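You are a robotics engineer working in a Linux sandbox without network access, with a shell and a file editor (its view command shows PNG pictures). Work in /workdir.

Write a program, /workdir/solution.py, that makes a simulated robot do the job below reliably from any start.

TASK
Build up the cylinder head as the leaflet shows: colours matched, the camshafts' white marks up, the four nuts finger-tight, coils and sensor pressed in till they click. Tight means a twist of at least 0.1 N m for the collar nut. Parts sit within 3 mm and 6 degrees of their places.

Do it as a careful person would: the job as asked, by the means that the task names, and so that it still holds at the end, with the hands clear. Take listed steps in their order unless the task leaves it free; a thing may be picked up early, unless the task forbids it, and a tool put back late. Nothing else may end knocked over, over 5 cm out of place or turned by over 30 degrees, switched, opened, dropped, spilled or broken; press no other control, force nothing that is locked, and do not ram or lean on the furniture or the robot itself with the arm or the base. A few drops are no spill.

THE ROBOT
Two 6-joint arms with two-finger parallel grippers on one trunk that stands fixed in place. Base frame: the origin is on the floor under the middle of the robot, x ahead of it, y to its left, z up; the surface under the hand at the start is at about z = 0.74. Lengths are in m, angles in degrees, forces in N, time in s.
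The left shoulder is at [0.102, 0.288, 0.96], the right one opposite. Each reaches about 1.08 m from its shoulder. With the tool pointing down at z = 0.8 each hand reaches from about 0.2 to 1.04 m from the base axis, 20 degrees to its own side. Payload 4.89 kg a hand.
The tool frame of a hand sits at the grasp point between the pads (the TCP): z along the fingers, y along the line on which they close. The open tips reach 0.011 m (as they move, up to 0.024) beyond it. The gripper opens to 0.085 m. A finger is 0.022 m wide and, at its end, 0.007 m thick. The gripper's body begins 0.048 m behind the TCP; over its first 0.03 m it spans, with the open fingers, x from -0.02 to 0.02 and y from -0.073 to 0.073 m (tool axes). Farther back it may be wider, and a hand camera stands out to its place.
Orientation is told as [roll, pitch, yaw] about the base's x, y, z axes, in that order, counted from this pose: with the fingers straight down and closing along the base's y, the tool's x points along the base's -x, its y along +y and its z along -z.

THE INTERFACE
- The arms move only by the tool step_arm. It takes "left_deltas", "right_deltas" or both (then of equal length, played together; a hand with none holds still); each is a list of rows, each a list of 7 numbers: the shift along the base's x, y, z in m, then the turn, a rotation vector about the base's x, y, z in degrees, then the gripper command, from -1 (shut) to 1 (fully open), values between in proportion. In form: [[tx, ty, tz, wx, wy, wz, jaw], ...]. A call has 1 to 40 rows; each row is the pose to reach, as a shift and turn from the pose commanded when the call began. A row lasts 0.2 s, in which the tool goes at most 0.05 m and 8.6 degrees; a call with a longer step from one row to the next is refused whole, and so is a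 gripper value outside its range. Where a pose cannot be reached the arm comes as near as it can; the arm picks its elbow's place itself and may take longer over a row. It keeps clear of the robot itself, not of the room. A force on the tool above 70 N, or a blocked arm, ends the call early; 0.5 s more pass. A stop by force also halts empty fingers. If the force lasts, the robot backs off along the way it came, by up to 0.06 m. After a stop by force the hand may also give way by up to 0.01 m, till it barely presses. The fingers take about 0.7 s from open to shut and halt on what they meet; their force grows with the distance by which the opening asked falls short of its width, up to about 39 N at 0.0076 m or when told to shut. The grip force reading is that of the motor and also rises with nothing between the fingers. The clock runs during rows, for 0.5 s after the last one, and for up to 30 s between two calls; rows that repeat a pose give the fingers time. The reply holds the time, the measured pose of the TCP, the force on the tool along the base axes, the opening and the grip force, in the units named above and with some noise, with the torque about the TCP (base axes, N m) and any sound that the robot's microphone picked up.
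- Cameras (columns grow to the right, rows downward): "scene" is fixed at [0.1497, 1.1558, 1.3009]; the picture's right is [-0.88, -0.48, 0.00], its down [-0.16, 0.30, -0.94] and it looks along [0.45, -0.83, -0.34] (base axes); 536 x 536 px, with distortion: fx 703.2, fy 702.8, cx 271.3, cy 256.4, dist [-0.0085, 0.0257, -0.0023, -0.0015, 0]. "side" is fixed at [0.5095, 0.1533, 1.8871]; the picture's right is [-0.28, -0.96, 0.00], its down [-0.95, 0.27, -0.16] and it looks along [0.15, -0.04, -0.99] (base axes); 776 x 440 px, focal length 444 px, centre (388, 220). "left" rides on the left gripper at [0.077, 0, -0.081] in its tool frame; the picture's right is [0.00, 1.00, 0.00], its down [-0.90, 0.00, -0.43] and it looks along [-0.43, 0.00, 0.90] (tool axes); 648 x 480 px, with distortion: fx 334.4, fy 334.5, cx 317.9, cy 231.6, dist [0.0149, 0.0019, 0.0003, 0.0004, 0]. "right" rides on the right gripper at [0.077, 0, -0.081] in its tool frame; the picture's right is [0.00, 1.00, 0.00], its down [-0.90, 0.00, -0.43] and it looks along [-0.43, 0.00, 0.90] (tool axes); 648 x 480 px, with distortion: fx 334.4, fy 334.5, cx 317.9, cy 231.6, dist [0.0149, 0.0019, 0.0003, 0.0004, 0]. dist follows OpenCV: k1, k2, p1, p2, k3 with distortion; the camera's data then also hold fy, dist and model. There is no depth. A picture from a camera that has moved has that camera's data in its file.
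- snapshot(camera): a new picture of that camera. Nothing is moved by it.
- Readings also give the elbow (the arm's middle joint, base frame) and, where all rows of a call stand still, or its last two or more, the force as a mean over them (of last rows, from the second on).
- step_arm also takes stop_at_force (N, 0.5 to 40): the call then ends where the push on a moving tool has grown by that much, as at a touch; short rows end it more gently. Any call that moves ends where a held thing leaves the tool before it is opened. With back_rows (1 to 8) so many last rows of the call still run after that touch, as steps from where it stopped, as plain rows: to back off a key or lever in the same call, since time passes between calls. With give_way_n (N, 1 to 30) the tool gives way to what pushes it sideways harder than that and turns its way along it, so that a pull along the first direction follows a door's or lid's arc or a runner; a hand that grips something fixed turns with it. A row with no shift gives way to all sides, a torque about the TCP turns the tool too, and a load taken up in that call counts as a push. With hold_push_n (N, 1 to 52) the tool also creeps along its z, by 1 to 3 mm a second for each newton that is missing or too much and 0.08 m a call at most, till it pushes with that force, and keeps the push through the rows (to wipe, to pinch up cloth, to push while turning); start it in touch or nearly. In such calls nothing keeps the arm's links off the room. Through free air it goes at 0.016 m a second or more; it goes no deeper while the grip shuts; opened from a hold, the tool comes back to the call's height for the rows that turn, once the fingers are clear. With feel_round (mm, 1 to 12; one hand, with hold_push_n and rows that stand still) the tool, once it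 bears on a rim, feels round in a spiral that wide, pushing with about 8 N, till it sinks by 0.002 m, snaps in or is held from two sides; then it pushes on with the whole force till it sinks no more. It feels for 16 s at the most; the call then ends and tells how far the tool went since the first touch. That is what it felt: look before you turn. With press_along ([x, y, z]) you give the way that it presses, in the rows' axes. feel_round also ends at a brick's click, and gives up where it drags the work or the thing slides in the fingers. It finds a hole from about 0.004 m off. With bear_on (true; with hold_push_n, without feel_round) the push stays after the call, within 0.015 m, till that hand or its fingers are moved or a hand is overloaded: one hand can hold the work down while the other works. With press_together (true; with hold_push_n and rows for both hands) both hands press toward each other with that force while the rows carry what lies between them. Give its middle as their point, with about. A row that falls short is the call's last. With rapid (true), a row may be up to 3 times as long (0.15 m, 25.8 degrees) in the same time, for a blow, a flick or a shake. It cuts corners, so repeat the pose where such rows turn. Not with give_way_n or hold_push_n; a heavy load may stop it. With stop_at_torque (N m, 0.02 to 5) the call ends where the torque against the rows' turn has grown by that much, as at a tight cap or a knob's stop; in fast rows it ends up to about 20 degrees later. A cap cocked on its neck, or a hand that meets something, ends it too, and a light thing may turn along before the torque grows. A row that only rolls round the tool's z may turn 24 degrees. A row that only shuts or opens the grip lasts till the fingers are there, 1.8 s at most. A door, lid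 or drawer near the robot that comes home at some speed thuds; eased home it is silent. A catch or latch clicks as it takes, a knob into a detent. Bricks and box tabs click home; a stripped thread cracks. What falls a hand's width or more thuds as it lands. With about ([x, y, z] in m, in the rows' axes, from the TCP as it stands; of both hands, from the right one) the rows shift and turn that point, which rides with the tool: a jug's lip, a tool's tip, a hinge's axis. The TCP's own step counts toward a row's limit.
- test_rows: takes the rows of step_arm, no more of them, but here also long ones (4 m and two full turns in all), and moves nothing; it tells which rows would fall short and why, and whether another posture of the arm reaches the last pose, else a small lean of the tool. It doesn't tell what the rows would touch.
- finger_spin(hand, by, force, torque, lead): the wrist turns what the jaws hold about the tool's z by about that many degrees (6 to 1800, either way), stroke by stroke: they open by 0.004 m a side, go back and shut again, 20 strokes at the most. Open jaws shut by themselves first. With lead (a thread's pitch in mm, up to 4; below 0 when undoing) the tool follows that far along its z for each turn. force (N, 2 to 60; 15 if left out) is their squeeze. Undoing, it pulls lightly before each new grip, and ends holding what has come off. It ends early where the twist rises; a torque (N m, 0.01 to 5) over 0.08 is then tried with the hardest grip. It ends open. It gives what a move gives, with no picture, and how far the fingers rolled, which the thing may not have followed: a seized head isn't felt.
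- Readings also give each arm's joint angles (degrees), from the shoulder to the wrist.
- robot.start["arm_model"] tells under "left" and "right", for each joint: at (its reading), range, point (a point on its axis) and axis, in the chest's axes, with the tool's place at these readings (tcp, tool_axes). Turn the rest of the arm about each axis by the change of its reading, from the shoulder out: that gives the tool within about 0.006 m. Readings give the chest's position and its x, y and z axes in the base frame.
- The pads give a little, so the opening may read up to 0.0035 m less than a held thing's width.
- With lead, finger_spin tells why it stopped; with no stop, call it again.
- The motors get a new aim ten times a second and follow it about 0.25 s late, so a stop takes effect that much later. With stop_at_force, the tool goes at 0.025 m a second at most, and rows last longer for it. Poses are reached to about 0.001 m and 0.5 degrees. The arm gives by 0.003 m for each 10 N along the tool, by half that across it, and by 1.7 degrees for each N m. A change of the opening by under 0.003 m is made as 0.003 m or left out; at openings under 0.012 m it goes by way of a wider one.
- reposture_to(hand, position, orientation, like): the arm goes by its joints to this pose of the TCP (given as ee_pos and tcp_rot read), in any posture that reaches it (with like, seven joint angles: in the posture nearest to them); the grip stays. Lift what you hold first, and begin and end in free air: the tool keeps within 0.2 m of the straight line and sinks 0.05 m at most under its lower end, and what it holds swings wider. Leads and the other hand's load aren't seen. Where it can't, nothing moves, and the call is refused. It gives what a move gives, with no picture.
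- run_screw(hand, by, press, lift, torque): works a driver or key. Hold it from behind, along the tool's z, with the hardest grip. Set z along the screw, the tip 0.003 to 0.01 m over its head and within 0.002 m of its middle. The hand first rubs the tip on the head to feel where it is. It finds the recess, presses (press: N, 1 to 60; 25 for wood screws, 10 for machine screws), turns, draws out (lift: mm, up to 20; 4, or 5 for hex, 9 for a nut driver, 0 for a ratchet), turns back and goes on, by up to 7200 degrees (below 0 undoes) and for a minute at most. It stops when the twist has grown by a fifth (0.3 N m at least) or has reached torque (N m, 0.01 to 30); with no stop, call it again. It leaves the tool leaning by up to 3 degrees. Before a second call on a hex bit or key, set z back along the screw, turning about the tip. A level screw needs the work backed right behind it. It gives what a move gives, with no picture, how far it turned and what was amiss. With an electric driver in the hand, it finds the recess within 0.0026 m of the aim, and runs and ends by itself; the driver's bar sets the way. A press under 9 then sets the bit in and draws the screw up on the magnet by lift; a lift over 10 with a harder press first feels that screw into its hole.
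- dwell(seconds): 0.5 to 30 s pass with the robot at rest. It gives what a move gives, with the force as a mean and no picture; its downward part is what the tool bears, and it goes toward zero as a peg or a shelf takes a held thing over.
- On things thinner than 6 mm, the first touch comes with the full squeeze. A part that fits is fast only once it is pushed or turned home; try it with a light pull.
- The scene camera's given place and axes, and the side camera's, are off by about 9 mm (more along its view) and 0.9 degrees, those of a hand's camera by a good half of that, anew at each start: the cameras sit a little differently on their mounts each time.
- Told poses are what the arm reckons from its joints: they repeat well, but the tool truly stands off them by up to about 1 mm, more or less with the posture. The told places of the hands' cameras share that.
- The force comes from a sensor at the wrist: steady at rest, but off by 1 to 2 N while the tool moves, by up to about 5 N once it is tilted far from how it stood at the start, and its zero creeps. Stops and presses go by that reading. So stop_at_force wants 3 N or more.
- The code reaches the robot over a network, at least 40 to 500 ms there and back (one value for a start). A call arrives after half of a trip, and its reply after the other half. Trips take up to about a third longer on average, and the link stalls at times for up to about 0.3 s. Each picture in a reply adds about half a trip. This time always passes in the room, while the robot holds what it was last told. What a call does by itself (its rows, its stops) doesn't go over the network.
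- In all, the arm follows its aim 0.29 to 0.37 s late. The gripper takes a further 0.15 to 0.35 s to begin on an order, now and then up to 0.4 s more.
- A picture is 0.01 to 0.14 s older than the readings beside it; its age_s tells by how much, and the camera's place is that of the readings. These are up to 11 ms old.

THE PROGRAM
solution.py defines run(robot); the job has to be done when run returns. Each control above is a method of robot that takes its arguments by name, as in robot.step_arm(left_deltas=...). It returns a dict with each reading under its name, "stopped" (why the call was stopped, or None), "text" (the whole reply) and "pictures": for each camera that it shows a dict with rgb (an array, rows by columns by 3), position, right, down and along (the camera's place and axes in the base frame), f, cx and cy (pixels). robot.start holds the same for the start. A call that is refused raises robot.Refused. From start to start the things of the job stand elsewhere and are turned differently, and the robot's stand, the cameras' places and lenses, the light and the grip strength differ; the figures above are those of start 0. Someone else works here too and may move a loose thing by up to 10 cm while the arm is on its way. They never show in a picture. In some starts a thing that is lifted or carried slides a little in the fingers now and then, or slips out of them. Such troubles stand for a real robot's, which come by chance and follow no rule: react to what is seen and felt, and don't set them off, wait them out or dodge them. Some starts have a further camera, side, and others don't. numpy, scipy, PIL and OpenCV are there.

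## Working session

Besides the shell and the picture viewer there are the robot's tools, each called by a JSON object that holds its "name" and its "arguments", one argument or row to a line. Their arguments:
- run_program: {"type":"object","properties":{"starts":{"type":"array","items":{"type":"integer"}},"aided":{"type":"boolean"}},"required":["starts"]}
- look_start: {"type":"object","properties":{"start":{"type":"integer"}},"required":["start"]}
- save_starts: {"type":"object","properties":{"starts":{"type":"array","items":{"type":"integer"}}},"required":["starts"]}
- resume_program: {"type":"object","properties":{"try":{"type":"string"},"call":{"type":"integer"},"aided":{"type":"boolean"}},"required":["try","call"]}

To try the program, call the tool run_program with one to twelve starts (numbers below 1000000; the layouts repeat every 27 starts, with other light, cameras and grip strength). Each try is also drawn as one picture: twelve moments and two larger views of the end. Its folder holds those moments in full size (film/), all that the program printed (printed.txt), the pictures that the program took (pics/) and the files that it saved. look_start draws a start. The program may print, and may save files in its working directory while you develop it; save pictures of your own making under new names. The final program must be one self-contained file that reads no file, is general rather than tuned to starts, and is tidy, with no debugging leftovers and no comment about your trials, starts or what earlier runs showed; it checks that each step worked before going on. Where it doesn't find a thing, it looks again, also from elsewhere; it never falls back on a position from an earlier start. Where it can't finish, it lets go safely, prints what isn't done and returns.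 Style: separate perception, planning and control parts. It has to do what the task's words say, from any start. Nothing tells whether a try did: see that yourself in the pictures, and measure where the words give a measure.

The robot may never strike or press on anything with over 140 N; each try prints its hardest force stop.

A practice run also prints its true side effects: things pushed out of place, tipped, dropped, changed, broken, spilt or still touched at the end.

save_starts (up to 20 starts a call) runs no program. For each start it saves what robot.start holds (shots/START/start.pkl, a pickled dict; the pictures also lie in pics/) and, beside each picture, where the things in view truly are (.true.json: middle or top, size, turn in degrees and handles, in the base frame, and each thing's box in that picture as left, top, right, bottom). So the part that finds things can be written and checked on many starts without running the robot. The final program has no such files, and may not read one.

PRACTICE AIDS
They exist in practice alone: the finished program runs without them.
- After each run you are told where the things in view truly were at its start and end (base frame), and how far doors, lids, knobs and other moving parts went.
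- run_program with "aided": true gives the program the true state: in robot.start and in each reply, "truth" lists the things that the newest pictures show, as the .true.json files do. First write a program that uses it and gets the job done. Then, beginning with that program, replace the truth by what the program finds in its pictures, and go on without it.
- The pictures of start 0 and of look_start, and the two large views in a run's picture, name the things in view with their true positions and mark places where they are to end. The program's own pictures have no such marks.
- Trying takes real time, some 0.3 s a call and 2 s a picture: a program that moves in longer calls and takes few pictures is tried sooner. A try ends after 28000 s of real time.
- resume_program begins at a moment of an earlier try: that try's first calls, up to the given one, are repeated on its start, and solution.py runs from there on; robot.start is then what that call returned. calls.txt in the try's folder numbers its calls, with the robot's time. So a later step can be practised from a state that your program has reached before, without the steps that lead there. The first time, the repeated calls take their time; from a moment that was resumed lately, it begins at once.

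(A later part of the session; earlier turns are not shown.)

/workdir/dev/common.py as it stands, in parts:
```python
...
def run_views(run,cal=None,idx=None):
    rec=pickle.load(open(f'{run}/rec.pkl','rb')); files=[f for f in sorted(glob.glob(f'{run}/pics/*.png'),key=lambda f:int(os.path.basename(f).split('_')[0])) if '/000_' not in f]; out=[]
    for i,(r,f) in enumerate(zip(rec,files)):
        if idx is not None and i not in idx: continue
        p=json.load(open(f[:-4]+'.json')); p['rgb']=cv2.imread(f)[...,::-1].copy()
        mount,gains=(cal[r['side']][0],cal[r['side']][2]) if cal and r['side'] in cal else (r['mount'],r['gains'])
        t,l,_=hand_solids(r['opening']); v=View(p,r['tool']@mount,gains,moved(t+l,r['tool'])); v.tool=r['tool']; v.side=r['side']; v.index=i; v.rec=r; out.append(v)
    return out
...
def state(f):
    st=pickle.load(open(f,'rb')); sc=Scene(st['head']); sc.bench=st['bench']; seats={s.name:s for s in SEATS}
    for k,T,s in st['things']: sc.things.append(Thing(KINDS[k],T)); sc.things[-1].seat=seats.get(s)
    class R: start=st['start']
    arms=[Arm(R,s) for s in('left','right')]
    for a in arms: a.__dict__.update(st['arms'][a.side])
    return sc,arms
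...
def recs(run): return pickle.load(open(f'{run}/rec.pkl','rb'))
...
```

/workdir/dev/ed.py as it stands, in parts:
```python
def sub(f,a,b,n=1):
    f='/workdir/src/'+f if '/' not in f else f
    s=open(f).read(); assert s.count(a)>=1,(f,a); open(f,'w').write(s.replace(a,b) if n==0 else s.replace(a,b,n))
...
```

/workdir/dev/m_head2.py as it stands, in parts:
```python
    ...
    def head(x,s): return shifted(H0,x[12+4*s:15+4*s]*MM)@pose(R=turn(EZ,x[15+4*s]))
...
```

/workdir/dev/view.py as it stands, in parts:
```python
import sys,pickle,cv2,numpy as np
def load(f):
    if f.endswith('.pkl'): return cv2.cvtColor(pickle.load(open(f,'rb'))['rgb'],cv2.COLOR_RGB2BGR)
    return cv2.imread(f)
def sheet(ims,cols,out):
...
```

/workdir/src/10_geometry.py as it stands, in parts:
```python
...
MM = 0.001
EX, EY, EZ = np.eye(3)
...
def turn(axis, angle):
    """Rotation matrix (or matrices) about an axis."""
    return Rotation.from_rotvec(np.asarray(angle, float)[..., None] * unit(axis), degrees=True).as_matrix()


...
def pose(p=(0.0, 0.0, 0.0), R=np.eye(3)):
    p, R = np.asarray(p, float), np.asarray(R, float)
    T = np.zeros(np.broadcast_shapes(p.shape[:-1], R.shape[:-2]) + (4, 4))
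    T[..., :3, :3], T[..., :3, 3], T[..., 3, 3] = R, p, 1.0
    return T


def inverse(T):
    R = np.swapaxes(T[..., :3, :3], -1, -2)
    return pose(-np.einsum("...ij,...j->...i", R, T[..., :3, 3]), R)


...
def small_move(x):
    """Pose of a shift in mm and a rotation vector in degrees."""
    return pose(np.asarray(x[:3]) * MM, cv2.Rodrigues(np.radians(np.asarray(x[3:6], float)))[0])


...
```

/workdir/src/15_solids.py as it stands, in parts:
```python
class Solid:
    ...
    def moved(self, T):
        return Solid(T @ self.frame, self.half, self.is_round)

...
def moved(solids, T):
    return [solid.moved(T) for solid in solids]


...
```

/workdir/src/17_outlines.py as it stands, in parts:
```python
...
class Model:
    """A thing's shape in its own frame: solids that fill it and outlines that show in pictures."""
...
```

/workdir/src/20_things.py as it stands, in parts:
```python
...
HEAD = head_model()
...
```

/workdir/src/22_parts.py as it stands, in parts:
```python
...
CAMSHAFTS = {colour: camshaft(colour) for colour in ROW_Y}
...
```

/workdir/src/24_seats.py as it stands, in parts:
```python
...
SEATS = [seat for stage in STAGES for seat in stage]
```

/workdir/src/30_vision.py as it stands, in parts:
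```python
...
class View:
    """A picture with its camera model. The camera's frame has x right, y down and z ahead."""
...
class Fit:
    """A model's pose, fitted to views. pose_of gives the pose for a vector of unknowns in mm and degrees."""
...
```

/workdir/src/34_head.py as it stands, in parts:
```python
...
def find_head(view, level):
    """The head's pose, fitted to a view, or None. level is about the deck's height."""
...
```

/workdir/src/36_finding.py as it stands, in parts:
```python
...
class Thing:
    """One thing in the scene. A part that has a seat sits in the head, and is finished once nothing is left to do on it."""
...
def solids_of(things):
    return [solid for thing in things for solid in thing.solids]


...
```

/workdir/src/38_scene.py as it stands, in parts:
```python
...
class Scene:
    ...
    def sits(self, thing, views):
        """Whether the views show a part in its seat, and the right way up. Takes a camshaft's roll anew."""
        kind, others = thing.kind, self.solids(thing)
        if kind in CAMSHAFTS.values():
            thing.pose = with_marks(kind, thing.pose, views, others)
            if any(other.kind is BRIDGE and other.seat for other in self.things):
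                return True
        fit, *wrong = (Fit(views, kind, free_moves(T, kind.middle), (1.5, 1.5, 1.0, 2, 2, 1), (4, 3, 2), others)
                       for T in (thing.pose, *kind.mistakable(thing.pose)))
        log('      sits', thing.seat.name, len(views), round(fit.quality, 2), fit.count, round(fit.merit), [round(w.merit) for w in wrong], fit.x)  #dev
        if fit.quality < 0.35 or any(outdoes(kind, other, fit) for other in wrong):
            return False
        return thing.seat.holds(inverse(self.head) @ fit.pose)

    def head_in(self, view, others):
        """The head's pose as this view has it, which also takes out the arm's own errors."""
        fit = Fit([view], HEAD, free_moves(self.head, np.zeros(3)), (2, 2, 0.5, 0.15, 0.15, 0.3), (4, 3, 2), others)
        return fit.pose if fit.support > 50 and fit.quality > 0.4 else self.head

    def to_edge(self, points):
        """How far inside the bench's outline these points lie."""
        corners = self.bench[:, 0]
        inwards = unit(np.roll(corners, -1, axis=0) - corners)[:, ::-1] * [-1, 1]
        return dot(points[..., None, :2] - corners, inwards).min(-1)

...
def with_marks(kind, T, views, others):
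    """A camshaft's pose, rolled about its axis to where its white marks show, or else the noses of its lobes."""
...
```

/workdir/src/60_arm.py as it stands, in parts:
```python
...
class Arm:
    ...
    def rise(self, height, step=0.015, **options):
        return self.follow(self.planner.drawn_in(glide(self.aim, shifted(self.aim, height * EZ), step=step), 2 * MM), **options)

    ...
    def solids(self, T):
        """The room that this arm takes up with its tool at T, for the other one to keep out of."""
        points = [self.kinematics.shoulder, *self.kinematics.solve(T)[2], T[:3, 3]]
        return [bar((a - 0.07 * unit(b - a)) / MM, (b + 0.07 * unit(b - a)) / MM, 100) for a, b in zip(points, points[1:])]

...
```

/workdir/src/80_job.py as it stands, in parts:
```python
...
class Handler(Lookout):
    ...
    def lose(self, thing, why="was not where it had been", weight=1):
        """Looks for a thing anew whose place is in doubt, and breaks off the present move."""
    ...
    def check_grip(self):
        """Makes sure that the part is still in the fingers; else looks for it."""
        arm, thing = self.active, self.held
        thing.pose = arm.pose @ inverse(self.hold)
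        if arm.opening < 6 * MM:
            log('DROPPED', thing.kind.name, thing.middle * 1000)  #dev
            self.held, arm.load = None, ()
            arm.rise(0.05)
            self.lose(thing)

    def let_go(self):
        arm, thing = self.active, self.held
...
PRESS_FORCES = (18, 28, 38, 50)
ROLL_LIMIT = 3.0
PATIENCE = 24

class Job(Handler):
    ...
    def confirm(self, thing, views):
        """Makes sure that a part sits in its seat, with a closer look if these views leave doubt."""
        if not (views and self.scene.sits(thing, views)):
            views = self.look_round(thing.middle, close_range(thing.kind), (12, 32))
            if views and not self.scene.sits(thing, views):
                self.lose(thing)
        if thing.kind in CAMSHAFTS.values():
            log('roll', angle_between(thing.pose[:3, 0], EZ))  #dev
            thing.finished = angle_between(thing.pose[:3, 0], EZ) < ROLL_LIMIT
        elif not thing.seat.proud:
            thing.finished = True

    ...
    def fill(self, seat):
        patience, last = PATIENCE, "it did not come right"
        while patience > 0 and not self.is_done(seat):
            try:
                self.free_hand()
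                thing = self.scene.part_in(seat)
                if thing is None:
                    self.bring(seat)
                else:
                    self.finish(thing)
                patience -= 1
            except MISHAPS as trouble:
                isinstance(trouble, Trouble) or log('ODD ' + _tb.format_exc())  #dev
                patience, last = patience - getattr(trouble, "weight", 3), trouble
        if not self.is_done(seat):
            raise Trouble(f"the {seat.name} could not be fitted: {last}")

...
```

```bash
cd /workdir; cat > dev/roll.py <<'E'
# usage: roll.py RUNDIR.. : camshaft rolls from each of the last pictures alone (head fitted in that picture)
exec(open('dev/common.py').read())
N=int(os.environ.get('N',8))
def measure(run):
    files=sorted(glob.glob(run+'/pics/*.png'),key=lambda f:int(os.path.basename(f).split('_')[0]))
    if os.environ.get('IDX'): a,b=map(int,os.environ['IDX'].split(':')); files=[f for f in files if a<=int(os.path.basename(f).split('_')[0])<=b]
    else: files=files[-N:]
    out={'blue':[],'red':[]}
    for f in files:
        p=json.load(open(f[:-4]+'.json')); p['rgb']=cv2.imread(f)[...,::-1].copy(); v=View(p)
        h=find_head(v,0.818)
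        if h is None: continue
        parts=[s for seat in SEATS for s in moved(seat.kind.solids,h.pose@seat.pose)] if not os.environ.get('IDX') else []
        fit=Fit([v],HEAD,lambda x:h.pose@small_move(x),(8,8,8,2,2,2),(5,3,2,2),parts)
        H=fit.pose; row=[os.path.basename(f),round(fit.quality,2)]
        for seat in SEATS:
            if seat.kind not in CAMSHAFTS.values(): continue
            k=seat.kind; T=H@seat.pose
            others=moved(HEAD.solids,H)+([s for o in SEATS if o is not seat for s in moved(o.kind.solids,H@o.pose)] if not os.environ.get('IDX') else [])
            r=[]
            for marks in (k.marks[:2],k.marks[2:],k.marks):
                ft=Fit([v],Model(k.solids,marks),lambda x:T@pose(R=turn(EZ,x[0])),(10,),(3,2),others)
                r.append(f'{ft.x[0]:5.1f}({ft.count:2d},{ft.quality:.1f})')
            if ft.count>20 and ft.quality>0.5: out[seat.name.split()[0]].append(ft.x[0])
            row+=[seat.name[:3]]+r
        if os.environ.get('V'): print(*row)
    print(run,{c:(round(float(np.median(x)),1) if x else None,len(x)) for c,x in out.items()})
for run in sys.argv[1:]: measure(run)
E
V=1 N=16 python3 dev/roll.py runs/030_start266
```

```text
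629_right.png 0.18 blu   0.0( 0,0.0)   0.0(12,0.0)   0.0(12,0.0) red   0.0( 0,0.0)   7.6(12,0.0)   7.6(12,0.0)
652_right.png 0.87 blu   2.1(33,0.9)   2.3(12,1.0)   2.3(45,0.9) red   0.2(36,1.0)   0.1(12,1.0)   0.1(48,1.0)
654_right.png 0.81 blu   0.4(36,1.0)   2.0(12,1.0)   1.8(48,0.9) red  -1.8(36,1.0)  -1.2(12,0.8)  -1.4(48,1.0)
runs/030_start266 {'blue': (2.0, 2), 'red': (-0.7, 2)}
```

```bash
cd /workdir; python3 - <<'E'
s=open('dev/roll.py').read()
s=s.replace("""    if os.environ.get('IDX'): a,b""","""    heads=[]
    for f in files[4:40]:
        v=load(f); h=find_head(v,0.818)
        if h is not None and h.quality>0.6: heads.append(h.pose)
        if len(heads)>5: break
    H0=heads[-1].copy(); H0[:3,3]=np.median([h[:3,3] for h in heads],0)
    if os.environ.get('IDX'): a,b""")
s=s.replace("""        p=json.load(open(f[:-4]+'.json')); p['rgb']=cv2.imread(f)[...,::-1].copy(); v=View(p)
        h=find_head(v,0.818)
        if h is None: continue
        parts=[s for seat in SEATS for s in moved(seat.kind.solids,h.pose@seat.pose)] if not os.environ.get('IDX') else []
        fit=Fit([v],HEAD,lambda x:h.pose@small_move(x),(8,8,8,2,2,2),(5,3,2,2),parts)
""","""        v=load(f)
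        parts=[s for seat in SEATS for s in moved(seat.kind.solids,H0@seat.pose)] if not os.environ.get('IDX') else []
        fit=max((Fit([v],HEAD,lambda x:H0@small_move(x),(8,8,8,2,2,2),(6,4,3,2,2),parts,start=np.r_[a,b,0,0,0,0.]) for a in(-5,0,5) for b in(-5,0,5)),key=lambda f:f.merit)
        if fit.quality<0.55 or fit.support<100: continue
""")
s=s.replace("def measure(run):","def load(f):\n    p=json.load(open(f[:-4]+'.json')); p['rgb']=cv2.imread(f)[...,::-1].copy(); return View(p)\ndef measure(run):")
open('dev/roll.py','w').write(s)
E
time V=1 N=24 python3 dev/roll.py runs/030_start266
```

```text
606_right.png 0.7 blu   0.4(36,1.0)   2.0(12,0.8)   1.1(48,0.9) red  -2.5(36,1.0)  -1.8(12,0.8)  -2.3(48,1.0)
650_right.png 0.68 blu   1.3(36,0.9)  -0.4(12,0.5)   1.0(48,0.8) red  -0.9(36,1.0)  -0.0(12,0.5)  -0.9(48,0.9)
652_right.png 0.8 blu  -4.5(33,0.9)  -0.1(12,1.0)  -1.2(45,0.9) red  -4.9(36,1.0)  -2.0(12,0.6)  -3.2(48,0.9)
654_right.png 0.73 blu   0.1(36,1.0)   2.0(12,1.0)   1.7(48,0.9) red  -1.9(36,1.0)  -1.2(12,0.8)  -1.4(48,1.0)
656_right.png 0.6 blu   2.4(36,1.0)   3.4(11,0.8)   3.1(47,1.0) red  -2.0(36,1.0)   0.0( 0,0.0)  -2.0(36,1.0)
658_right.png 0.61 blu  -0.5(36,1.0)   1.9(12,0.6)   0.5(48,0.9) red  -1.1(36,1.0)   0.0(12,0.6)  -0.3(48,1.0)
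662_left.png 0.68 blu   6.9(36,0.6)  -6.2(12,0.1)   8.2(48,0.6) red   3.7(36,0.9)   3.5(12,1.0)   3.7(48,1.0)
664_left.png 0.67 blu  -0.8(36,0.5)   0.8(12,1.0)   0.6(48,0.6) red  -4.0(36,1.0)   0.0( 0,0.0)  -4.0(36,1.0)
666_left.png 0.79 blu   1.8(36,1.0)   3.3(12,0.9)   2.7(48,0.7) red  -1.3(36,1.0)  -0.3(12,0.9)  -0.8(48,1.0)
668_left.png 0.68 blu  10.3(36,0.9)   8.4(12,0.5)   9.5(48,0.9) red   6.2(36,1.0)   4.0(12,1.0)   5.0(48,0.9)
671_right.png 0.6 blu  -3.9(36,1.0)   3.2(12,0.8)  -3.9(48,0.8) red   2.6(36,1.0)   3.0(12,1.0)   2.9(48,1.0)
runs/030_start266 {'blue': (1.1, 11), 'red': (-0.9, 11)}
real	0m15.936s
user	0m16.166s
sys	0m0.123s
```

```bash
cd /workdir; nproc; time (ls -d runs/030_* runs/029_* runs/028_* | N=10 xargs -P 6 -n 3 python3 dev/roll.py 2>&1 | sort)
```

```text
2
runs/028_start234 {'blue': (1.1, 5), 'red': (-0.7, 5)}
runs/028_start235 {'blue': (0.1, 2), 'red': (-0.7, 2)}
runs/028_start236 {'blue': (0.2, 2), 'red': (-0.3, 2)}
runs/028_start237 {'blue': (1.4, 5), 'red': (-1.0, 5)}
runs/028_start238 {'blue': (0.8, 2), 'red': (0.4, 2)}
runs/028_start239 {'blue': (3.3, 1), 'red': (1.8, 1)}
runs/028_start240 {'blue': (1.2, 5), 'red': (0.2, 5)}
runs/028_start241 {'blue': (1.8, 2), 'red': (-0.8, 2)}
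runs/028_start242 {'blue': (0.3, 2), 'red': (2.1, 4)}
runs/028_start243 {'blue': (-0.7, 2), 'red': (-0.9, 5)}
runs/028_start244 {'blue': (0.4, 2), 'red': (0.9, 2)}
runs/028_start245 {'blue': (-0.4, 1), 'red': (0.7, 1)}
runs/029_start244 {'blue': (0.1, 2), 'red': (0.4, 2)}
runs/029_start246 {'blue': (-0.2, 5), 'red': (0.7, 5)}
runs/029_start247 {'blue': (0.1, 5), 'red': (-0.1, 5)}
runs/029_start248 {'blue': (1.1, 4), 'red': (1.6, 4)}
runs/029_start249 {'blue': (-2.8, 3), 'red': (0.9, 5)}
runs/029_start250 {'blue': (1.3, 5), 'red': (1.1, 5)}
runs/029_start251 {'blue': (-0.2, 7), 'red': (-0.7, 7)}
runs/029_start252 {'blue': (None, 0), 'red': (None, 0)}
runs/029_start253 {'blue': (1.8, 2), 'red': (0.2, 2)}
runs/029_start254 {'blue': (-3.2, 1), 'red': (1.6, 1)}
runs/029_start255 {'blue': (-0.4, 2), 'red': (-1.3, 2)}
runs/029_start256 {'blue': (0.8, 2), 'red': (-0.8, 2)}
runs/030_start257 {'blue': (0.8, 2), 'red': (-0.3, 2)}
runs/030_start258 {'blue': (0.3, 9), 'red': (-1.6, 10)}
runs/030_start259 {'blue': (None, 0), 'red': (None, 0)}
runs/030_start260 {'blue': (-0.9, 2), 'red': (-0.5, 2)}
runs/030_start261 {'blue': (-0.2, 5), 'red': (-0.1, 5)}
runs/030_start262 {'blue': (-0.6, 2), 'red': (0.4, 2)}
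runs/030_start263 {'blue': (-1.0, 2), 'red': (-2.4, 5)}
runs/030_start264 {'blue': (-0.7, 5), 'red': (0.0, 5)}
runs/030_start265 {'blue': (0.4, 2), 'red': (0.8, 2)}
runs/030_start266 {'blue': (1.4, 10), 'red': (-0.9, 10)}
runs/030_start267 {'blue': (1.4, 2), 'red': (2.1, 5)}
runs/030_start268 {'blue': (0.8, 2), 'red': (1.2, 2)}
real	2m11.760s
user	4m16.841s
sys	0m1.528s
```

```bash
cd /workdir; grep -h "roll\b\|TRUE UP" runs/02[789]_*/printed.txt | awk '{print $NF}' | head -0; for r in runs/02[789]_*; do echo -n "$(basename $r): "; grep -h " roll \|TRUE UP" $r/printed.txt | sed 's/.*TRUE UP.*/TU/; s/.*roll //' | cut -c1-3 | tr '\n' ' '; echo; done
```

```text
027_start220: 
027_start223: 
027_start224: 
027_start225: 
027_start226: 
027_start227: 
027_start228: 
027_start229: 
027_start230: 
027_start231: 
027_start232: 
027_start233: 
028_start234: 
028_start235: 
028_start236: 
028_start237: 
028_start238: 
028_start239: 
028_start240: 
028_start241: 
028_start242: 
028_start243: 
028_start244: 
028_start245: 
029_start244: 
029_start246: 
029_start247: 
029_start248: 
029_start249: 
029_start250: 
029_start251: 
029_start252: 
029_start253: 
029_start254: 
029_start255: 
029_start256: 
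```

```bash
cd /workdir; ls runs/029_start244; for r in runs/02[789]_*; do echo -n "$(basename $r): "; grep -h " roll \|TRUE UP" $r/log.txt | sed 's/.*TRUE UP.*/TU/; s/.*roll //' | cut -c1-3 | tr '\n' ' '; echo; done; cat src/70_lookout.py
```

```text
calls.txt
film
film.png
log.txt
pics
printed.txt
rec.pkl
solution.py
state_bluecamshaft.pkl
state_bluetappet1.pkl
state_bluetappet2.pkl
state_bluetappet3.pkl
state_bluetappet4.pkl
state_bridge1.pkl
state_bridge2.pkl
state_coil1.pkl
state_coil2.pkl
state_nut1.pkl
state_nut2.pkl
state_nut3.pkl
state_nut4.pkl
state_redcamshaft.pkl
state_redtappet1.pkl
state_redtappet2.pkl
state_redtappet3.pkl
state_redtappet4.pkl
state_sensor.pkl
027_start220: 2.1 1.8 0.7 0.2 1.1 0.0 
027_start223: 0.2 0.4 1.5 0.5 2.0 0.9 
027_start224: 1.1 1.4 0.9 0.3 0.8 0.6 
027_start225: 2.3 0.5 1.8 0.4 1.0 0.8 
027_start226: 0.8 2.2 0.2 0.2 0.1 0.9 
027_start227: 1.6 1.8 3.3 2.2 3.1 TU 0.7 2.0 0.3 0.6 1.9 
027_start228: 1.1 0.6 2.4 0.7 1.8 0.1 
027_start229: 0.2 0.8 0.4 0.0 0.2 0.1 
027_start230: 0.7 0.4 0.2 0.5 0.6 0.0 
027_start231: 1.6 0.2 0.7 0.9 0.6 1.3 
027_start232: 0.0 2.2 0.4 0.0 1.1 0.7 
027_start233: 2.0 0.1 0.2 0.1 0.4 0.2 
028_start234: 1.2 2.5 0.5 0.2 1.6 1.3 
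028_start235: 0.7 0.5 0.4 1.5 0.9 0.3 
028_start236: 0.3 0.9 1.6 1.7 1.6 2.0 
028_start237: 2.7 0.2 2.4 0.7 2.2 0.1 
028_start238: 0.5 0.9 0.6 0.3 0.3 0.0 
028_start239: 0.8 1.3 0.5 0.2 1.3 0.9 
028_start240: 0.5 0.6 0.0 1.7 0.1 1.9 
028_start241: 0.9 0.9 0.7 1.0 0.0 0.1 
028_start242: 0.6 2.2 3.9 1.1 3.1 TU 1.8 1.2 2.3 0.8 1.8 
028_start243: 0.6 2.0 1.3 0.3 0.1 0.5 
028_start244: 0.8 1.4 0.6 0.7 0.1 1.1 
028_start245: 0.4 0.6 3.0 0.8 0.2 0.4 0.5 0.0 0.7 
029_start244: 0.3 0.6 1.0 0.0 0.9 0.1 
029_start246: 0.2 0.7 0.5 2.2 0.5 0.3 
029_start247: 0.4 2.6 0.9 3.5 3.3 TU 0.2 0.1 0.5 0.0 0.7 
029_start248: 1.2 2.9 0.4 1.4 1.8 0.7 
029_start249: 0.7 0.4 1.2 0.9 1.6 0.8 
029_start250: 0.9 0.2 0.3 1.0 0.2 1.1 
029_start251: 0.1 0.0 0.5 0.2 0.2 0.1 
029_start252: 0.2 0.6 1.1 0.6 0.4 1.2 
029_start253: 2.7 1.3 4.0 0.2 2.7 3.4 0.4 3.0 TU 0.1 0.5 0.4 1.0 0.1 
029_start254: 0.9 1.2 2.8 0.4 1.7 0.3 
029_start255: 0.6 0.6 0.9 0.2 0.5 0.1 
029_start256: 0.3 6.0 6.2 TU 0.3 1.7 2.5 1.2 1.1 
# ======================================================================================
# CONTROL: getting to know the bench
# ======================================================================================

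HEAD_SEARCH = [(0.72, -0.05), (0.55, -0.42), (0.55, 0.42), (0.45, -0.1), (0.9, -0.35), (0.9, 0.35), (0.25, -0.6), (0.25, 0.6)]
OPENINGS = np.array([0.0, 0.018, 0.036, 0.054, 0.07, FINGER_OPEN])
CALIBRATION_VIEWS = [(-150, 15), (-90, 42), (-30, 20), (25, 45), (85, 15), (145, 35)]


class Lookout:
    """Moves the arms, one at a time, and keeps the scene up to date."""

    def __init__(self, robot):
        self.robot = robot
        self.all_arms = [Arm(robot, side) for side in ("left", "right")]
        self.arms, self.active, self.scene = list(self.all_arms), None, None
        self.finds = np.full((1, 3), np.inf)
        self.unknown = [box((-2000, 2000), (-2000, 2000), (0, BENCH_LEVEL / MM + 275))]

    def obstacles(self, arm, *without):
        """What an arm has to keep clear of once it is its turn."""
        others = [solid for other in self.all_arms if other is not arm
                  for solid in other.solids(other.parking if other is self.active else other.pose)]
        return others + self.unknown + (self.scene.obstacles(*without) if self.scene else [])

    def set_fingers(self, arm, opening):
        """Opens or shuts the empty fingers, after rising as far as it takes to give them room."""
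        if abs(opening - arm.opening) > 3 * MM:
            column, obstacles = arm.planner.column(arm.aim, arm.aim[2, 3] + 0.08), self.obstacles(arm)
            passed = OPENINGS[(OPENINGS > min(opening, arm.opening) - 0.01) & (OPENINGS < max(opening, arm.opening) + 0.01)]
            room = np.min([arm.planner.clearance(column, hand_body(width), obstacles, 2 * MM) for width in passed], axis=0)
            arm.follow(column[1:np.argmax(room) + 1])
            arm.grip(opening)

    def travel(self, arm, target, *without, opening=None, hold=1, way=None):
        self.use(arm)
        if opening is not None:
            self.set_fingers(arm, opening)
        if way is None:
            way = arm.planner.way(arm.aim, target, arm.body(), self.obstacles(arm, *without))
        if way is None:
            arm.barred.append(target)
            arm.rise(0.03)
            raise Trouble("no free way")
        stopped = arm.follow(way, opening, hold)
        if stopped or apart(arm.pose, target)[0] > 4 * MM:
            arm.barred.append(target)
            if arm.planner.cramp(arm.pose) > -0.03:
                arm.slide(shifted(arm.aim, 0.05 * unit(arm.planner.from_shoulders(arm.aim[:3, 3])) + 0.02 * EZ), stop_at_force=8)
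            raise Trouble(f"the {arm.side} arm did not get to its pose ({stopped})")

    def park(self, arm):
        self.active = arm
        self.travel(arm, arm.parking, hold=0)
        self.active = None

    def use(self, arm):
        if self.active not in (arm, None):
            self.park(self.active)
        self.active = arm

    def view_of(self, target, distances, arms=None, **wishes):
        """A picture of the target by the arm that sees it best, or None if none can."""
        for _ in range(3):
            options = []
            for arm in arms or self.arms:
                found = best_view(arm, target, distances, self.obstacles(arm), **wishes)
                if found:
                    far = np.linalg.norm(target - arm.kinematics.shoulder)
                    options.append((found[1] + 3 * far + 0.5 * (arm is not self.active), found[0], arm))
            if not options:
                break
            _, T, arm = min(options, key=lambda option: option[0])
            with suppress(Trouble):
                self.travel(arm, T, opening=FINGER_OPEN)
                return arm.look()
        return None

    def find_the_head(self):
        views = []
        for slant, (x, y) in product((5, 25), HEAD_SEARCH):
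            views += filter(None, [self.view_of(np.array([x, y, BENCH_LEVEL]), (0.5, 0.46, 0.42), slant=slant)])
            fit = views and find_head(views[-1], BENCH_LEVEL + DECK_HEIGHT * MM)
            if fit:
                self.scene = Scene(fit.pose)
                return views
        raise Trouble("the cylinder head was not found")

    def scan(self, views, times, distances=(0.42, 0.46, 0.5)):
        """Adds views until they show each place in the zone this many times."""
        points = zone_points(self.scene.head, 30) + 0.01 * EZ
        local = place(inverse(self.scene.head), points) / MM
        points = points[(np.abs(local[:, 0]) < 500) & (local[:, 1] > -240) & (local[:, 1] < 370)]
        solids = self.scene.solids()
        points = points[np.min([solid.distance(points) for solid in solids], axis=0) > 8 * MM]
        if self.scene.bench is not None:
            points = points[self.scene.to_edge(points) > -0.02]
        distance, hopeless = np.linalg.norm(points[:, None] - points, axis=-1), np.zeros(len(points), bool)
        for _ in range(14):
            shown = sum(view.shows(points, solids, 20) & (angle_between(view.eye - points, EZ) < 42) for view in views)
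            wanted = (shown < times) & ~hopeless
            gains = wanted * (np.exp(-(distance / 0.14) ** 2) @ wanted)
            if gains.max() < 3:
                break
            handy = np.linalg.norm(points - (self.active or self.arms[0]).pose[:3, 3], axis=1)
            best = np.argmax(gains * np.exp(-handy / 0.4))
            hopeless |= distance[best] < 0.05
            views += filter(None, [self.view_of(points[best], distances, slant=5, avoid=[view.eye for view in views if times > 1])])
        return views

    def calibrate_cameras(self):
        """Finds each camera's true place on its hand, and the head's exact pose."""
        heads = {}
        for arm in sorted(self.all_arms, key=lambda arm: arm is not self.active):
            views, found = [], None
            for shift in (0, 25):
                for wrist, slant in CALIBRATION_VIEWS:
                    view = self.view_of(self.scene.head[:3, 3], (0.21, 0.25, 0.3), [arm], slant=slant, wrist=wrist + shift)
                    views += filter(None, [view])
                found = calibrate(views, arm.mount, self.scene.head)
                if found:
                    arm.mount, heads[arm] = found
                    arm.gains = white_balance([arm.corrected(view) for view in views], heads[arm])
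                    break
        if not heads:
            raise Trouble("the cameras could not be calibrated")
        self.arms, poses = list(heads), np.array(list(heads.values()))
        self.scene.head = pose(poses[:, :3, 3].mean(0), Rotation.from_matrix(poses[:, :3, :3]).mean().as_matrix())
        for arm in self.arms:
            arm.shift_by(self.scene.head[:3, 3] - heads[arm][:3, 3])

    def survey(self):
        for arm in self.all_arms:
            self.park(arm)
        views = self.scan(self.find_the_head(), 1)
        self.unknown = moved([box((-2000, 2000), (-2000, 2000), (-500, 55)), box((-2000, 2000), (190, 2000), (-500, 210))], self.scene.head)
        self.calibrate_cameras()
        views = [view.arm.corrected(view) for view in views if view.arm in self.arms]
        self.scene.search(views)
        for times in (2, 3):
            if any(self.scene.missing(kind) for kind in PARTS + [LEAFLET, BLOCK, CRADLE]):
                self.scene.search(self.scan(views, times))
        if not self.scene.missing(LEAFLET):
            self.unknown = []
        for kind in filter(self.scene.missing, PARTS):
            with suppress(*MISHAPS):
                self.look_for(kind, self.scene.head[:3, 3])

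    def look_round(self, target, distances, slants, before=(), **wishes):
        """Pictures of the target at these slants, each from another side than those before."""
        views = []
        for slant in slants:
            avoid = [view.eye for view in (*before, *views)]
            views += filter(None, [self.view_of(target, distances, slant=slant, avoid=avoid, **wishes)])
        return views

    def look_for(self, kind, near):
        """Searches for a lost part, first round where it last was, then farther off, then everywhere.

        A doubtful find counts only after a wider search, and only at the very end if it has counted before.
        """
        scene, views, found = self.scene, [], []
        near = near * [1, 1, 0] + min(near[2], scene.level + 0.045) * EZ
        ring = near + turn(EZ, np.arange(0, 360, 72)) @ [0.17, 0, 0]
        everywhere = zone_points(scene.head, 220) + 0.03 * EZ
        for stage, centres in enumerate(([near], ring, everywhere, everywhere)):
            if stage == 0:
                views += self.look_round(near, (0.27, 0.31, 0.35), (8, 32, 32))
            elif stage == 1:
                views += self.look_round(near, (0.42, 0.46, 0.38), (8, 28, 28), views)
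            else:
                self.scan(views, stage)
            if not views:
                continue
            for wooden in scene.loose(CRADLE) + scene.loose(BLOCK):
                scene.refresh(wooden, views)
            scene.forget_gone(views)
            for thing in scene.fallen(kind, views, [centre for centre in centres if scene.to_edge(centre) > -0.1])[:2]:
                if not any(map(is_sure, found)) and self.bears_out(thing, views):
                    found.append(thing)
            for thing in best_first(found):
                if is_sure(thing) or stage == 3 or (stage > 0 and np.linalg.norm(self.finds - thing.middle, axis=1).min() > 0.012):
                    log('FOUND', thing.kind.name, thing.middle * 1000, thing.pose[2, :3], round(thing.quality, 2), 'stage', stage)  #dev
                    self.finds = np.vstack([self.finds, thing.middle])
                    scene.add(thing, views)
                    return scene.search(views)
        raise Trouble(f"a {kind.name} can't be found", 8)

    def bears_out(self, thing, views):
        """Whether new pictures from close by show a candidate too. Takes its pose anew from them."""
        log('CANDIDATE', thing.kind.name, thing.middle * 1000, thing.pose[2, :3], round(thing.quality, 2))  #dev
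        if thing.quality < 0.36:
            return False
        self.scene.things.append(thing)
        try:
            close = self.look_round(thing.middle, close_range(thing.kind), (15, 38), views[-3:])
        finally:
            self.scene.things.remove(thing)
        views += close
        if not close or not self.scene.track(thing, close, sway=3.0):
            return False
        best = likeliest(thing.kind, [refit(thing.kind, T, views, self.scene.solids(), 2 * MM, 3.0)
                                      for T in (thing.pose, *thing.kind.mistakable(thing.pose))])
        thing.pose, thing.quality = best.pose, (thing.quality + best.quality) / 2
        return self.scene.bears(thing)


def is_sure(thing):
    return thing.quality > 1.4 * thing.kind.plausible


def close_range(kind):
    """The distances from which a part is best looked at."""
    return (0.23, 0.27, 0.32) if kind.radius > 0.07 else (0.19, 0.23, 0.28, 0.33)
```

```bash
cd /workdir; grep -n "def corrected" -A14 src/60_arm.py; grep -n "def look" -A14 src/60_arm.py; sed -n 1,25p src/36_finding.py; head -30 src/10_geometry.py; cat > dev/roll2.py <<'E'
exec(open('dev/common.py').read())
import copy
D=[]
for run in sys.argv[1:]:
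    sc,arms=state(run+'/state_coil2.pkl'); R=recs(run); V=run_views(run,None,range(len(R)-2,len(R)))
    sc.things=[]
    for seat in SEATS: t=Thing(seat.kind,sc.head@seat.pose); t.seat=seat; sc.things.append(t)
    A=[]
    for v in V:
        w=copy.copy(v); w.frame=sc.head@inverse(sc.head_in(v,solids_of(sc.things)))@v.frame; A.append(w)
    row=[]
    for t in sc.things:
        if t.kind in CAMSHAFTS.values():
            o=sc.solids(t)
            def r(vs):
                T=inverse(t.pose)@with_marks(t.kind,t.pose,vs,o); return np.degrees(np.arctan2(T[1,0],T[0,0]))
            def r2(vs):
                k=t.kind; m=Model(k.solids,k.marks+k.outlines); xs=[]
                for v in vs:
                    f=Fit([v],k,lambda x:t.pose@pose([x[0]*MM,x[1]*MM,x[2]*MM]),(0.7,0.7,0.7),(3,2),o); w=copy.copy(v); w.frame=t.pose@inverse(f.pose)@v.frame; xs.append(w)
                return r(xs)
            row.append([r(V[:1]),r(V[1:]),r(V),r(A[:1]),r(A[1:]),r(A),r2(V[:1]),r2(V[1:]),r2(V)])
    D+=row; print(run[5:],*np.round(row,1))
D=np.array(D)
for i in(0,3,6): print('between views rms',np.sqrt(np.mean((D[:,i]-D[:,i+1])**2)).round(2),'median',np.median(np.abs(D[:,i]-D[:,i+1])).round(2),'rms of joint',np.sqrt(np.mean(D[:,i+2]**2)).round(2))
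E
time python3 dev/roll2.py runs/029_* runs/028_* | tail -28
```

```text
140:    def corrected(self, view):
141-        """A view of this arm's camera, given what is known by now of the camera and the arm."""
142-        tips, links, _ = hand_solids(view.opening)
143-        view.tool = shifted(view.told_tool, self.offset)
144-        view.frame, view.screens = view.tool @ self.mount, moved(tips + links, view.tool)
145-        view.balance(self.gains)
146-        return view
147-
148-    def shift_by(self, offset):
149-        """Takes into account that the tool truly stands this far off its told place."""
150-        self.pose, self.aim = shifted(np.array([self.pose, self.aim]), offset - self.offset)
151-        self.offset = offset
152-
153-
135:    def look(self):
136-        view = View(self.robot.snapshot(camera=self.side)["pictures"][self.side])
137-        view.arm, view.told_tool, view.opening = self, shifted(self.pose, -self.offset), self.opening
138-        return self.corrected(view)
139-
140-    def corrected(self, view):
141-        """A view of this arm's camera, given what is known by now of the camera and the arm."""
142-        tips, links, _ = hand_solids(view.opening)
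143-        view.tool = shifted(view.told_tool, self.offset)
144-        view.frame, view.screens = view.tool @ self.mount, moved(tips + links, view.tool)
145-        view.balance(self.gains)
146-        return view
147-
148-    def shift_by(self, offset):
149-        """Takes into account that the tool truly stands this far off its told place."""
# ======================================================================================
# PERCEPTION: finding the loose things
# ======================================================================================

class Thing:
    """One thing in the scene. A part that has a seat sits in the head, and is finished once nothing is left to do on it."""

    def __init__(self, kind, T, quality=1.0):
        self.kind, self.pose, self.quality, self.seat, self.finished = kind, T, quality, None, False

    @property
    def solids(self):
        return moved(self.kind.solids, self.pose)

    @property
    def middle(self):
        return place(self.pose, self.kind.middle)

    def overlaps(self, other):
        if np.linalg.norm(self.middle - other.middle) > self.kind.radius + other.kind.radius:
            return False
        return any(solid.distance(np.array([core.frame[:3, 3] for core in b.solids])).min() < -1.5 * MM
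                   for a, b in ((self, other), (other, self)) for solid in a.solids)


"""Builds up a cylinder head: tappets, camshafts, bridges, nuts, sensor and coils, in the leaflet's order.

The hand cameras survey the bench and are calibrated on the head. Every part is then looked at from close by,
taken, carried low, measured again in the fingers, fitted under force control and checked in its seat.
A part that has been moved or has slipped is looked for anew.

The file has five parts: geometry, the things' shapes, perception, planning and control.
"""
from contextlib import suppress
from functools import cached_property, lru_cache
from itertools import product

import cv2
import numpy as np
from scipy.ndimage import maximum_filter, minimum_filter, uniform_filter1d
from scipy.sparse import csr_matrix
from scipy.sparse.csgraph import dijkstra
from scipy.spatial.transform import Rotation

# ======================================================================================
# GEOMETRY: poses are 4 x 4 matrices, lengths are in m and angles in degrees
# ======================================================================================

MM = 0.001
EX, EY, EZ = np.eye(3)
TOOL_DOWN = np.diag([-1.0, 1.0, -1.0])


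def unit(v):
    v = np.asarray(v, float)
029_start244 [-1.8  0.  -0.9 -1.6 -0.3 -1.  -0.   2.9  1.4] [ 0.2 -0.5  0.2 -0.1 -0.9 -0.3  0.4  1.3  0.8]
029_start246 [-0.9  0.3 -0.6 -0.2 -0.1 -0.2  0.7  4.8  1.2] [12.9  1.3  0.7 12.7  0.7  0.6 13.2  1.6  1.7]
029_start247 [-0.5  0.8  0.  -0.1 -0.8 -0.5  1.9  0.2  1. ] [-1.5  1.4  0.8 -0.6 -0.1 -0.3  1.1  0.4  0.7]
029_start248 [-5.9  1.9 -2.  -0.7  0.5 -0.6 -0.4  3.9  0.3] [4.9 1.5 0.7 1.6 0.5 1.2 1.6 1.4 1.5]
029_start249 [-1.  -2.8 -2.  -0.4 -1.1 -0.5 -0.2  1.9  0.1] [ 1.3 -1.   0.7  1.6  0.6  1.3  1.5  1.5  1.5]
029_start250 [-0.9  1.6 -0.3  0.3  0.8  0.4  0.3  4.9  0.7] [0.5 1.4 1.1 1.  0.1 1.  1.1 1.2 1.5]
029_start251 [-0.4  0.3 -0.3  0.3  1.1  0.6  0.6  5.2  2.6] [ 0.4 -0.6  0.3  0.7 -0.5  0.6  1.   0.9  1. ]
029_start252 [-0.6  0.3 -0.4 -0.2  2.   0.1 -0.3  2.6 -0.1] [ 0.1 -2.4 -1.1  0.1 -1.  -0.2  0.2 -0.6  0.1]
029_start253 [ 2.  -2.4 -1.2  2.   0.4  0.6  3.3 -0.3  0. ] [-0.   0.2 -0.   0.   1.3  1.1  1.1  1.5  1.5]
029_start254 [-3.9 -0.6 -1.7 -1.4 -0.9 -1.1  0.1  2.3  1.2] [-0.7 -1.  -1.   0.5 -0.6  0.1  0.7  1.1  0.9]
029_start255 [-0.8 -0.5 -0.6 -0.5 -0.5 -0.5  3.5  0.   0.4] [-1.5  0.6  0.1 -1.2  0.2 -0.2  0.4  0.5  0.5]
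029_start256 [-3.5  1.1 -0.8 -0.5  0.2 -0.1 -0.6  2.7  1.7] [-3.4 -0.4 -1.1 -1.  -1.6 -1.3 -0.8 -0.2 -0.4]
028_start234 [-2.3 -1.  -1.3  0.5  0.6  0.5  0.9  5.7  1.4] [-3.3 -3.  -1.6  0.3 -1.1  0.2  0.2  0.1  0.5]
028_start235 [ 0.8 -1.8 -1.  -0.  -1.3 -0.9  4.1 -0.7 -0.1] [ 0.1  0.5  0.2 -1.1  0.3 -0.4  0.4  0.7  0.6]
028_start236 [ 1.4 -2.3 -1.3  1.1 -1.1  0.8  1.8  1.9  1.8] [ 0.5 -3.3 -1.7  0.7 -0.9 -0.6  1.8  0.9  1.4]
028_start237 [ 2.6 -0.8  2.3  1.7  0.5  1.5  2.2  4.6  2.4] [ 0.9 -2.5 -0.3  0.  -1.1 -0.2  0.1  0.   0.1]
028_start238 [-0.8 -0.3 -0.5 -0.9 -0.3 -0.6 -1.   3.1  0.8] [ 0.5 -0.5 -0.1 -0.  -0.6 -0.3  0.3  0.6  0.5]
028_start239 [ 0.4  3.4  1.3 -0.3  2.7  0.7  0.7  4.6  1.6] [0.9 1.  1.  0.  0.6 0.3 0.9 1.3 1.1]
028_start240 [-0.1  1.7  0.2 -0.9 -0.3 -0.7 -0.4  5.2 -0. ] [1.9 1.7 1.9 1.  0.6 0.9 1.7 1.7 1.7]
028_start241 [-0.1 -0.2 -0.1  0.2 -0.1  0.2  0.5  4.3  0.9] [ 0.5 -1.   0.2  0.5 -0.7  0.2  0.9  0.4  0.8]
028_start242 [1.  0.8 0.9 0.6 1.5 1.  1.  0.6 0.7] [2.3 1.4 1.9 2.  1.7 1.8 2.  1.1 1.6]
028_start243 [-1.1  1.   0.2 -1.2  0.2 -0.3 -0.6  2.6  1.8] [ 0.8  0.3  0.5 -0.1 -0.8 -0.4  0.7  1.1  1. ]
028_start244 [-0.4  0.8  0.1 -0.9  0.2 -0.4  0.4  3.6  1.7] [0.9 1.4 1.1 0.5 0.5 0.5 0.7 2.2 1.2]
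028_start245 [-0.1  0.6  0.  -0.9  0.4 -0.3 -0.1  4.6  1. ] [ 1.1  0.2  0.7  0.1 -0.2  0.1  0.5  1.2  0.9]
between views rms 2.87 median 1.26 rms of joint 1.02
between views rms 2.05 median 0.97 rms of joint 0.72
between views rms 3.08 median 1.19 rms of joint 1.19
real	0m9.744s
user	0m9.805s
sys	0m0.076s
```

```bash
cd /workdir; cat dev/ed.py; python3 - <<'E'
exec(open('dev/ed.py').read())
sub('src/10_geometry.py','from contextlib import suppress\n','from contextlib import suppress\nfrom copy import copy\n')
sub('src/38_scene.py','''            thing.pose = with_marks(kind, thing.pose, views, others)
            if any(''','''            thing.pose = with_marks(kind, thing.pose, list(map(self.aligned, views)), others)
            if any(''')
sub('src/38_scene.py','''    def to_edge(self, points):''','''    def aligned(self, view):
        """The same view, with its camera put where the head shows it to be."""
        view = copy(view)
        view.frame = self.head @ inverse(self.head_in(view, solids_of(self.things))) @ view.frame
        return view

    def to_edge(self, points):''')
sub('src/80_job.py','ROLL_LIMIT = 3.0\n','ROLL_AIM, ROLL_LIMIT = 3.0, 4.5\n')
sub('src/80_job.py','''EZ) < ROLL_LIMIT''','''EZ) < (ROLL_LIMIT if thing.finished else ROLL_AIM)''')
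sub('src/80_job.py','''            arm.rise(0.05)
            self.lose(thing)

    def let_go''','''            arm.rise(0.05)
            self.lose(thing, "slipped out of the fingers")

    def let_go''')
sub('src/80_job.py','''                patience, last = patience - getattr(trouble, "weight", 3), trouble
''','''                print(f"Setback at the {seat.name}: {trouble}.")
                patience, last = patience - getattr(trouble, "weight", 3), trouble
''')
E
grep -n "\bcopy\b" src/*.py | grep -v "\.copy()" ; grep -n "head_in(" src/*.py; cat dev/harness.py | head -60; cat dev/sum.py; cat final.sh
```

```text
def sub(f,a,b,n=1):
    f='/workdir/src/'+f if '/' not in f else f
    s=open(f).read(); assert s.count(a)>=1,(f,a); open(f,'w').write(s.replace(a,b) if n==0 else s.replace(a,b,n))
def cut(f,start,end,new):
    f='/workdir/src/'+f if '/' not in f else f
    s=open(f).read(); i=s.index(start); j=s.index(end,i+1) if end else len(s); open(f,'w').write(s[:i]+new+s[j:])
src/10_geometry.py:10:from copy import copy
src/38_scene.py:150:        view = copy(view)
src/38_scene.py:143:    def head_in(self, view, others):
src/38_scene.py:151:        view.frame = self.head @ inverse(self.head_in(view, solids_of(self.things))) @ view.frame
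src/80_job.py:235:            head = self.scene.head_in(view, solids_of(self.scene.things))


# ---- development harness ----
import pickle as _pk, time as _tm, traceback as _tb, os as _os
np.set_printoptions(precision=2, suppress=True, linewidth=220)
_LOG = open('log.txt', 'w'); _REC = []; _T0 = _tm.time(); _NOW = [0.0, 0]
def log(*a): print(f'[{_NOW[1]:3d} {_NOW[0]:6.1f}]', *a, file=_LOG, flush=True)
class _Robot:
    def __init__(s, r): s._r = r; s.start = r.start; s.Refused = r.Refused; s.truth = r.start.get('truth'); s.last = r.start
    def __getattr__(s, name):
        f = getattr(s._r, name)
        def call(**kw):
            if _tm.time() - _T0 > float(globals().get('_CAP') or 2400): raise SystemExit('time cap')
            try: rep = f(**kw)
            except s.Refused as e:
                _NOW[1] += 1; log('    . REFUSED', name, e); raise
            _NOW[1] += 1; _NOW[0] = rep.get('time_s', _NOW[0]); s.last = rep; s.truth = rep.get('truth') or s.truth
            if name not in ('snapshot', 'test_rows'):
                h = kw.get('hand') or ('left' if 'left_deltas' in kw else 'right' if 'right_deltas' in kw else (_JOB[0].active or _JOB[0].arms[0]).side)
                extra = [l for l in rep['text'].split('\n') if l and not l.startswith(('time_s', 'left_', 'right_', 'chest', 'left joints', 'right joints'))]
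                rows = kw.get(h + '_deltas')
                log('    .', name.replace('step_arm', ''), h[0], len(rows) if rows else '', {k: (np.round(v, 2).tolist()) for k, v in kw.items() if 'deltas' not in k and k != 'hand'} or '', (np.array(rep[h + '_ee_pos']) * 1000).round(1), np.array(rep[h + '_tcp_rot']), 'F', np.array(rep[h + '_force']), 'T', np.array(rep[h + '_ft_torque']), 'w', round(rep[h + '_grip_width'] * 1000, 1), rep[h + '_finger_force'], ' | '.join(extra))
            return rep
        return call
_look = Arm.look
def _look2(self):
    v = _look(self); v.index = len(_REC); j = _JOB[0]
    _REC.append(dict(side=self.side, tool=self.pose, opening=self.opening, mount=self.mount, gains=self.gains, call=_NOW[1], head=j.scene and j.scene.head, hold=j.hold if j.held else None, held=j.held and j.held.kind.name,
                     things=[(t.kind.name, t.pose, t.seat and t.seat.name) for t in j.scene.things if t is not j.held] if j.scene else [], truth=j.robot.truth))
    _pk.dump(_REC, open('rec.pkl', 'wb')); log('    . look', self.side, v.index)
    return v
Arm.look = _look2
_ROLLED = []; _JOB = [None]; _init = Job.__init__; _fill = Job.fill; _survey = Job.survey
_KINDS = {k.name: k for k in PARTS + [LEAFLET, BLOCK, CRADLE]}
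def _init2(self, robot): _JOB[0] = self; _init(self, robot)
def _save(j, name):
    _pk.dump(dict(call=_NOW[1], start=j.robot.start, head=j.scene.head, bench=j.scene.bench, active=j.active and j.active.side, used=[a.side for a in j.arms],
                  things=[(t.kind.name, t.pose, t.seat and t.seat.name) for t in j.scene.things],
                  arms={a.side: dict(mount=a.mount, gains=a.gains, offset=a.offset, asked=a.asked, pose=a.pose, aim=a.aim, opening=a.opening) for a in j.all_arms}), open(f'state_{name}.pkl', 'wb'))
def _fill2(self, seat):
    if self.is_done(seat): return
    _save(self, seat.name.replace(' ', '')); log('#### STATE before', seat.name, 'call', _NOW[1], 'real', round(_tm.time() - _T0))
    if seat.name == globals().get('_STOP'): raise SystemExit('stop')
    if globals().get('_ROLL') and seat.name in ('red camshaft', 'bridge 2', 'nut 4') and seat.name not in _ROLLED:
        _fill(self, seat); _ROLLED.append(seat.name); rng = np.random.default_rng(_NOW[1])
        cam = [t for t in self.scene.things if t.kind in CAMSHAFTS.values()][rng.integers(2)]; T = cam.pose
        for _ in range(rng.integers(1, 3)):
            angle = rng.choice([-1, 1]) * rng.uniform(8, 35) if _ == 0 else angle; cam.pose = T @ pose(R=turn(EZ, angle)); log('FORCED ROLL', cam.kind.name, round(angle))
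            try: self.true_up(cam)
            except Trouble as t: log('TROUBLE in forced roll', t)
        cam.pose = T; return
    if not globals().get('_DROPS'): return _fill(self, seat)
    _LEFT[0] = 1
    try: _fill(self, seat)
    except Trouble as t: log('GAVE UP', t)
def _survey2(self):
    if not globals().get('_RESUME'):
        _survey(self); log('found', {k: k2.count - self.scene.missing(k2) for k, k2 in _KINDS.items() if self.scene.missing(k2)} or 'all', 'head', self.scene.head[:3, 3] * 1000, [a.offset * 1000 for a in self.arms]); return
    st = _STATE; seats = {s.name: s for s in SEATS}; _NOW[1] = st['call']
    self.scene = Scene(st['head']); self.scene.bench = st['bench']; self.unknown = []
# usage: sum.py [-v] RUN... : the troubles of runs, compactly
import sys,glob,re
verbose='-v' in sys.argv; args=[a for a in sys.argv[1:] if a!='-v']
for run in sorted(sum((glob.glob(f'runs/{a}*') for a in args),[]),key=lambda r:(r[5:8],int(r.split('start')[1]))):
    L=open(run+'/log.txt').read().split('\n'); print('=====',run[5:],'layout',int(run.split('start')[1])%27)
    seat=''; shown=''; out=[]; seen={}
    for l in L:
        m=re.search(r'STATE before (.*) call',l)
        if m: seat=m.group(1)
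        c=re.match(r'\[ *(\d+) ',l); c=c.group(1) if c else ''; t=l[l.find(']')+1:].strip()
        t=re.sub(r'\s+',' ',re.sub(r'(\d{2,})\.\d+',r'\1',t)).replace('[ ','[').replace(' ]',']')
        if t.startswith('. '):
            if not re.search(r'left the|slip|thud|REFUSED|fell|crack|passed its limit|blocked',l) or 'snap' in l: continue
            t=re.sub(r'; the commanded.*','',t[t.find(' w '):])[:130]; t='SLIP' if 'held thing left' in t else t
        elif re.search(r'did not get to its pose .stopped in row \d+ .\w+ hand.: the held|spun 2[0-3]\d\d.*twist|final False|found all',l) and not verbose: continue
        elif not re.search(r'TROUBLE|FORCED|SHOVE|DROP|MISSED|SLID|FOUND|CANDID|GAVE|TRUE UP|FELT|Error|Trouble|real time|found|spun|final False|ODD|DRAG|TURNED|FLIPPED',l): continue
        if not verbose and re.search('CANDID|not where it had|DROPPED|ODD',t): continue
        if not verbose and seen.get((seat,re.sub(r'[-\d. ]+','',t)),0)>=3: continue
        if seat!=shown: out.append('\n #'+seat+':'); shown=seat
        for k in ('blue ','red ','tappet ','camshaft ','bridge ','coil ','sensor '): t=t.replace(k,'') if k in seat+' ' and not t.startswith('FOUND') else t
        key=re.sub(r'[-\d. ]+','',t)
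        if not verbose and out and seen.get((seat,key),0)>=3: continue
        seen[seat,key]=seen.get((seat,key),0)+1
        out.append(f' <{c}> '+t[:130].replace('the twist at the wrist rose to the torque asked for','twist'))
    print(''.join(out))
#!/bin/bash
# builds the final, self-contained solution.py
cd /workdir; cat src/*.py | grep -v '#dev$' | python3 -c "
import sys,re
s=sys.stdin.read().rstrip()+'\n'
open('solution.py','w').write(s)
import ast; ast.parse(s); assert 'log(' not in s.replace('np.log(','') and '_tb' not in s
"
wc -l solution.py
```

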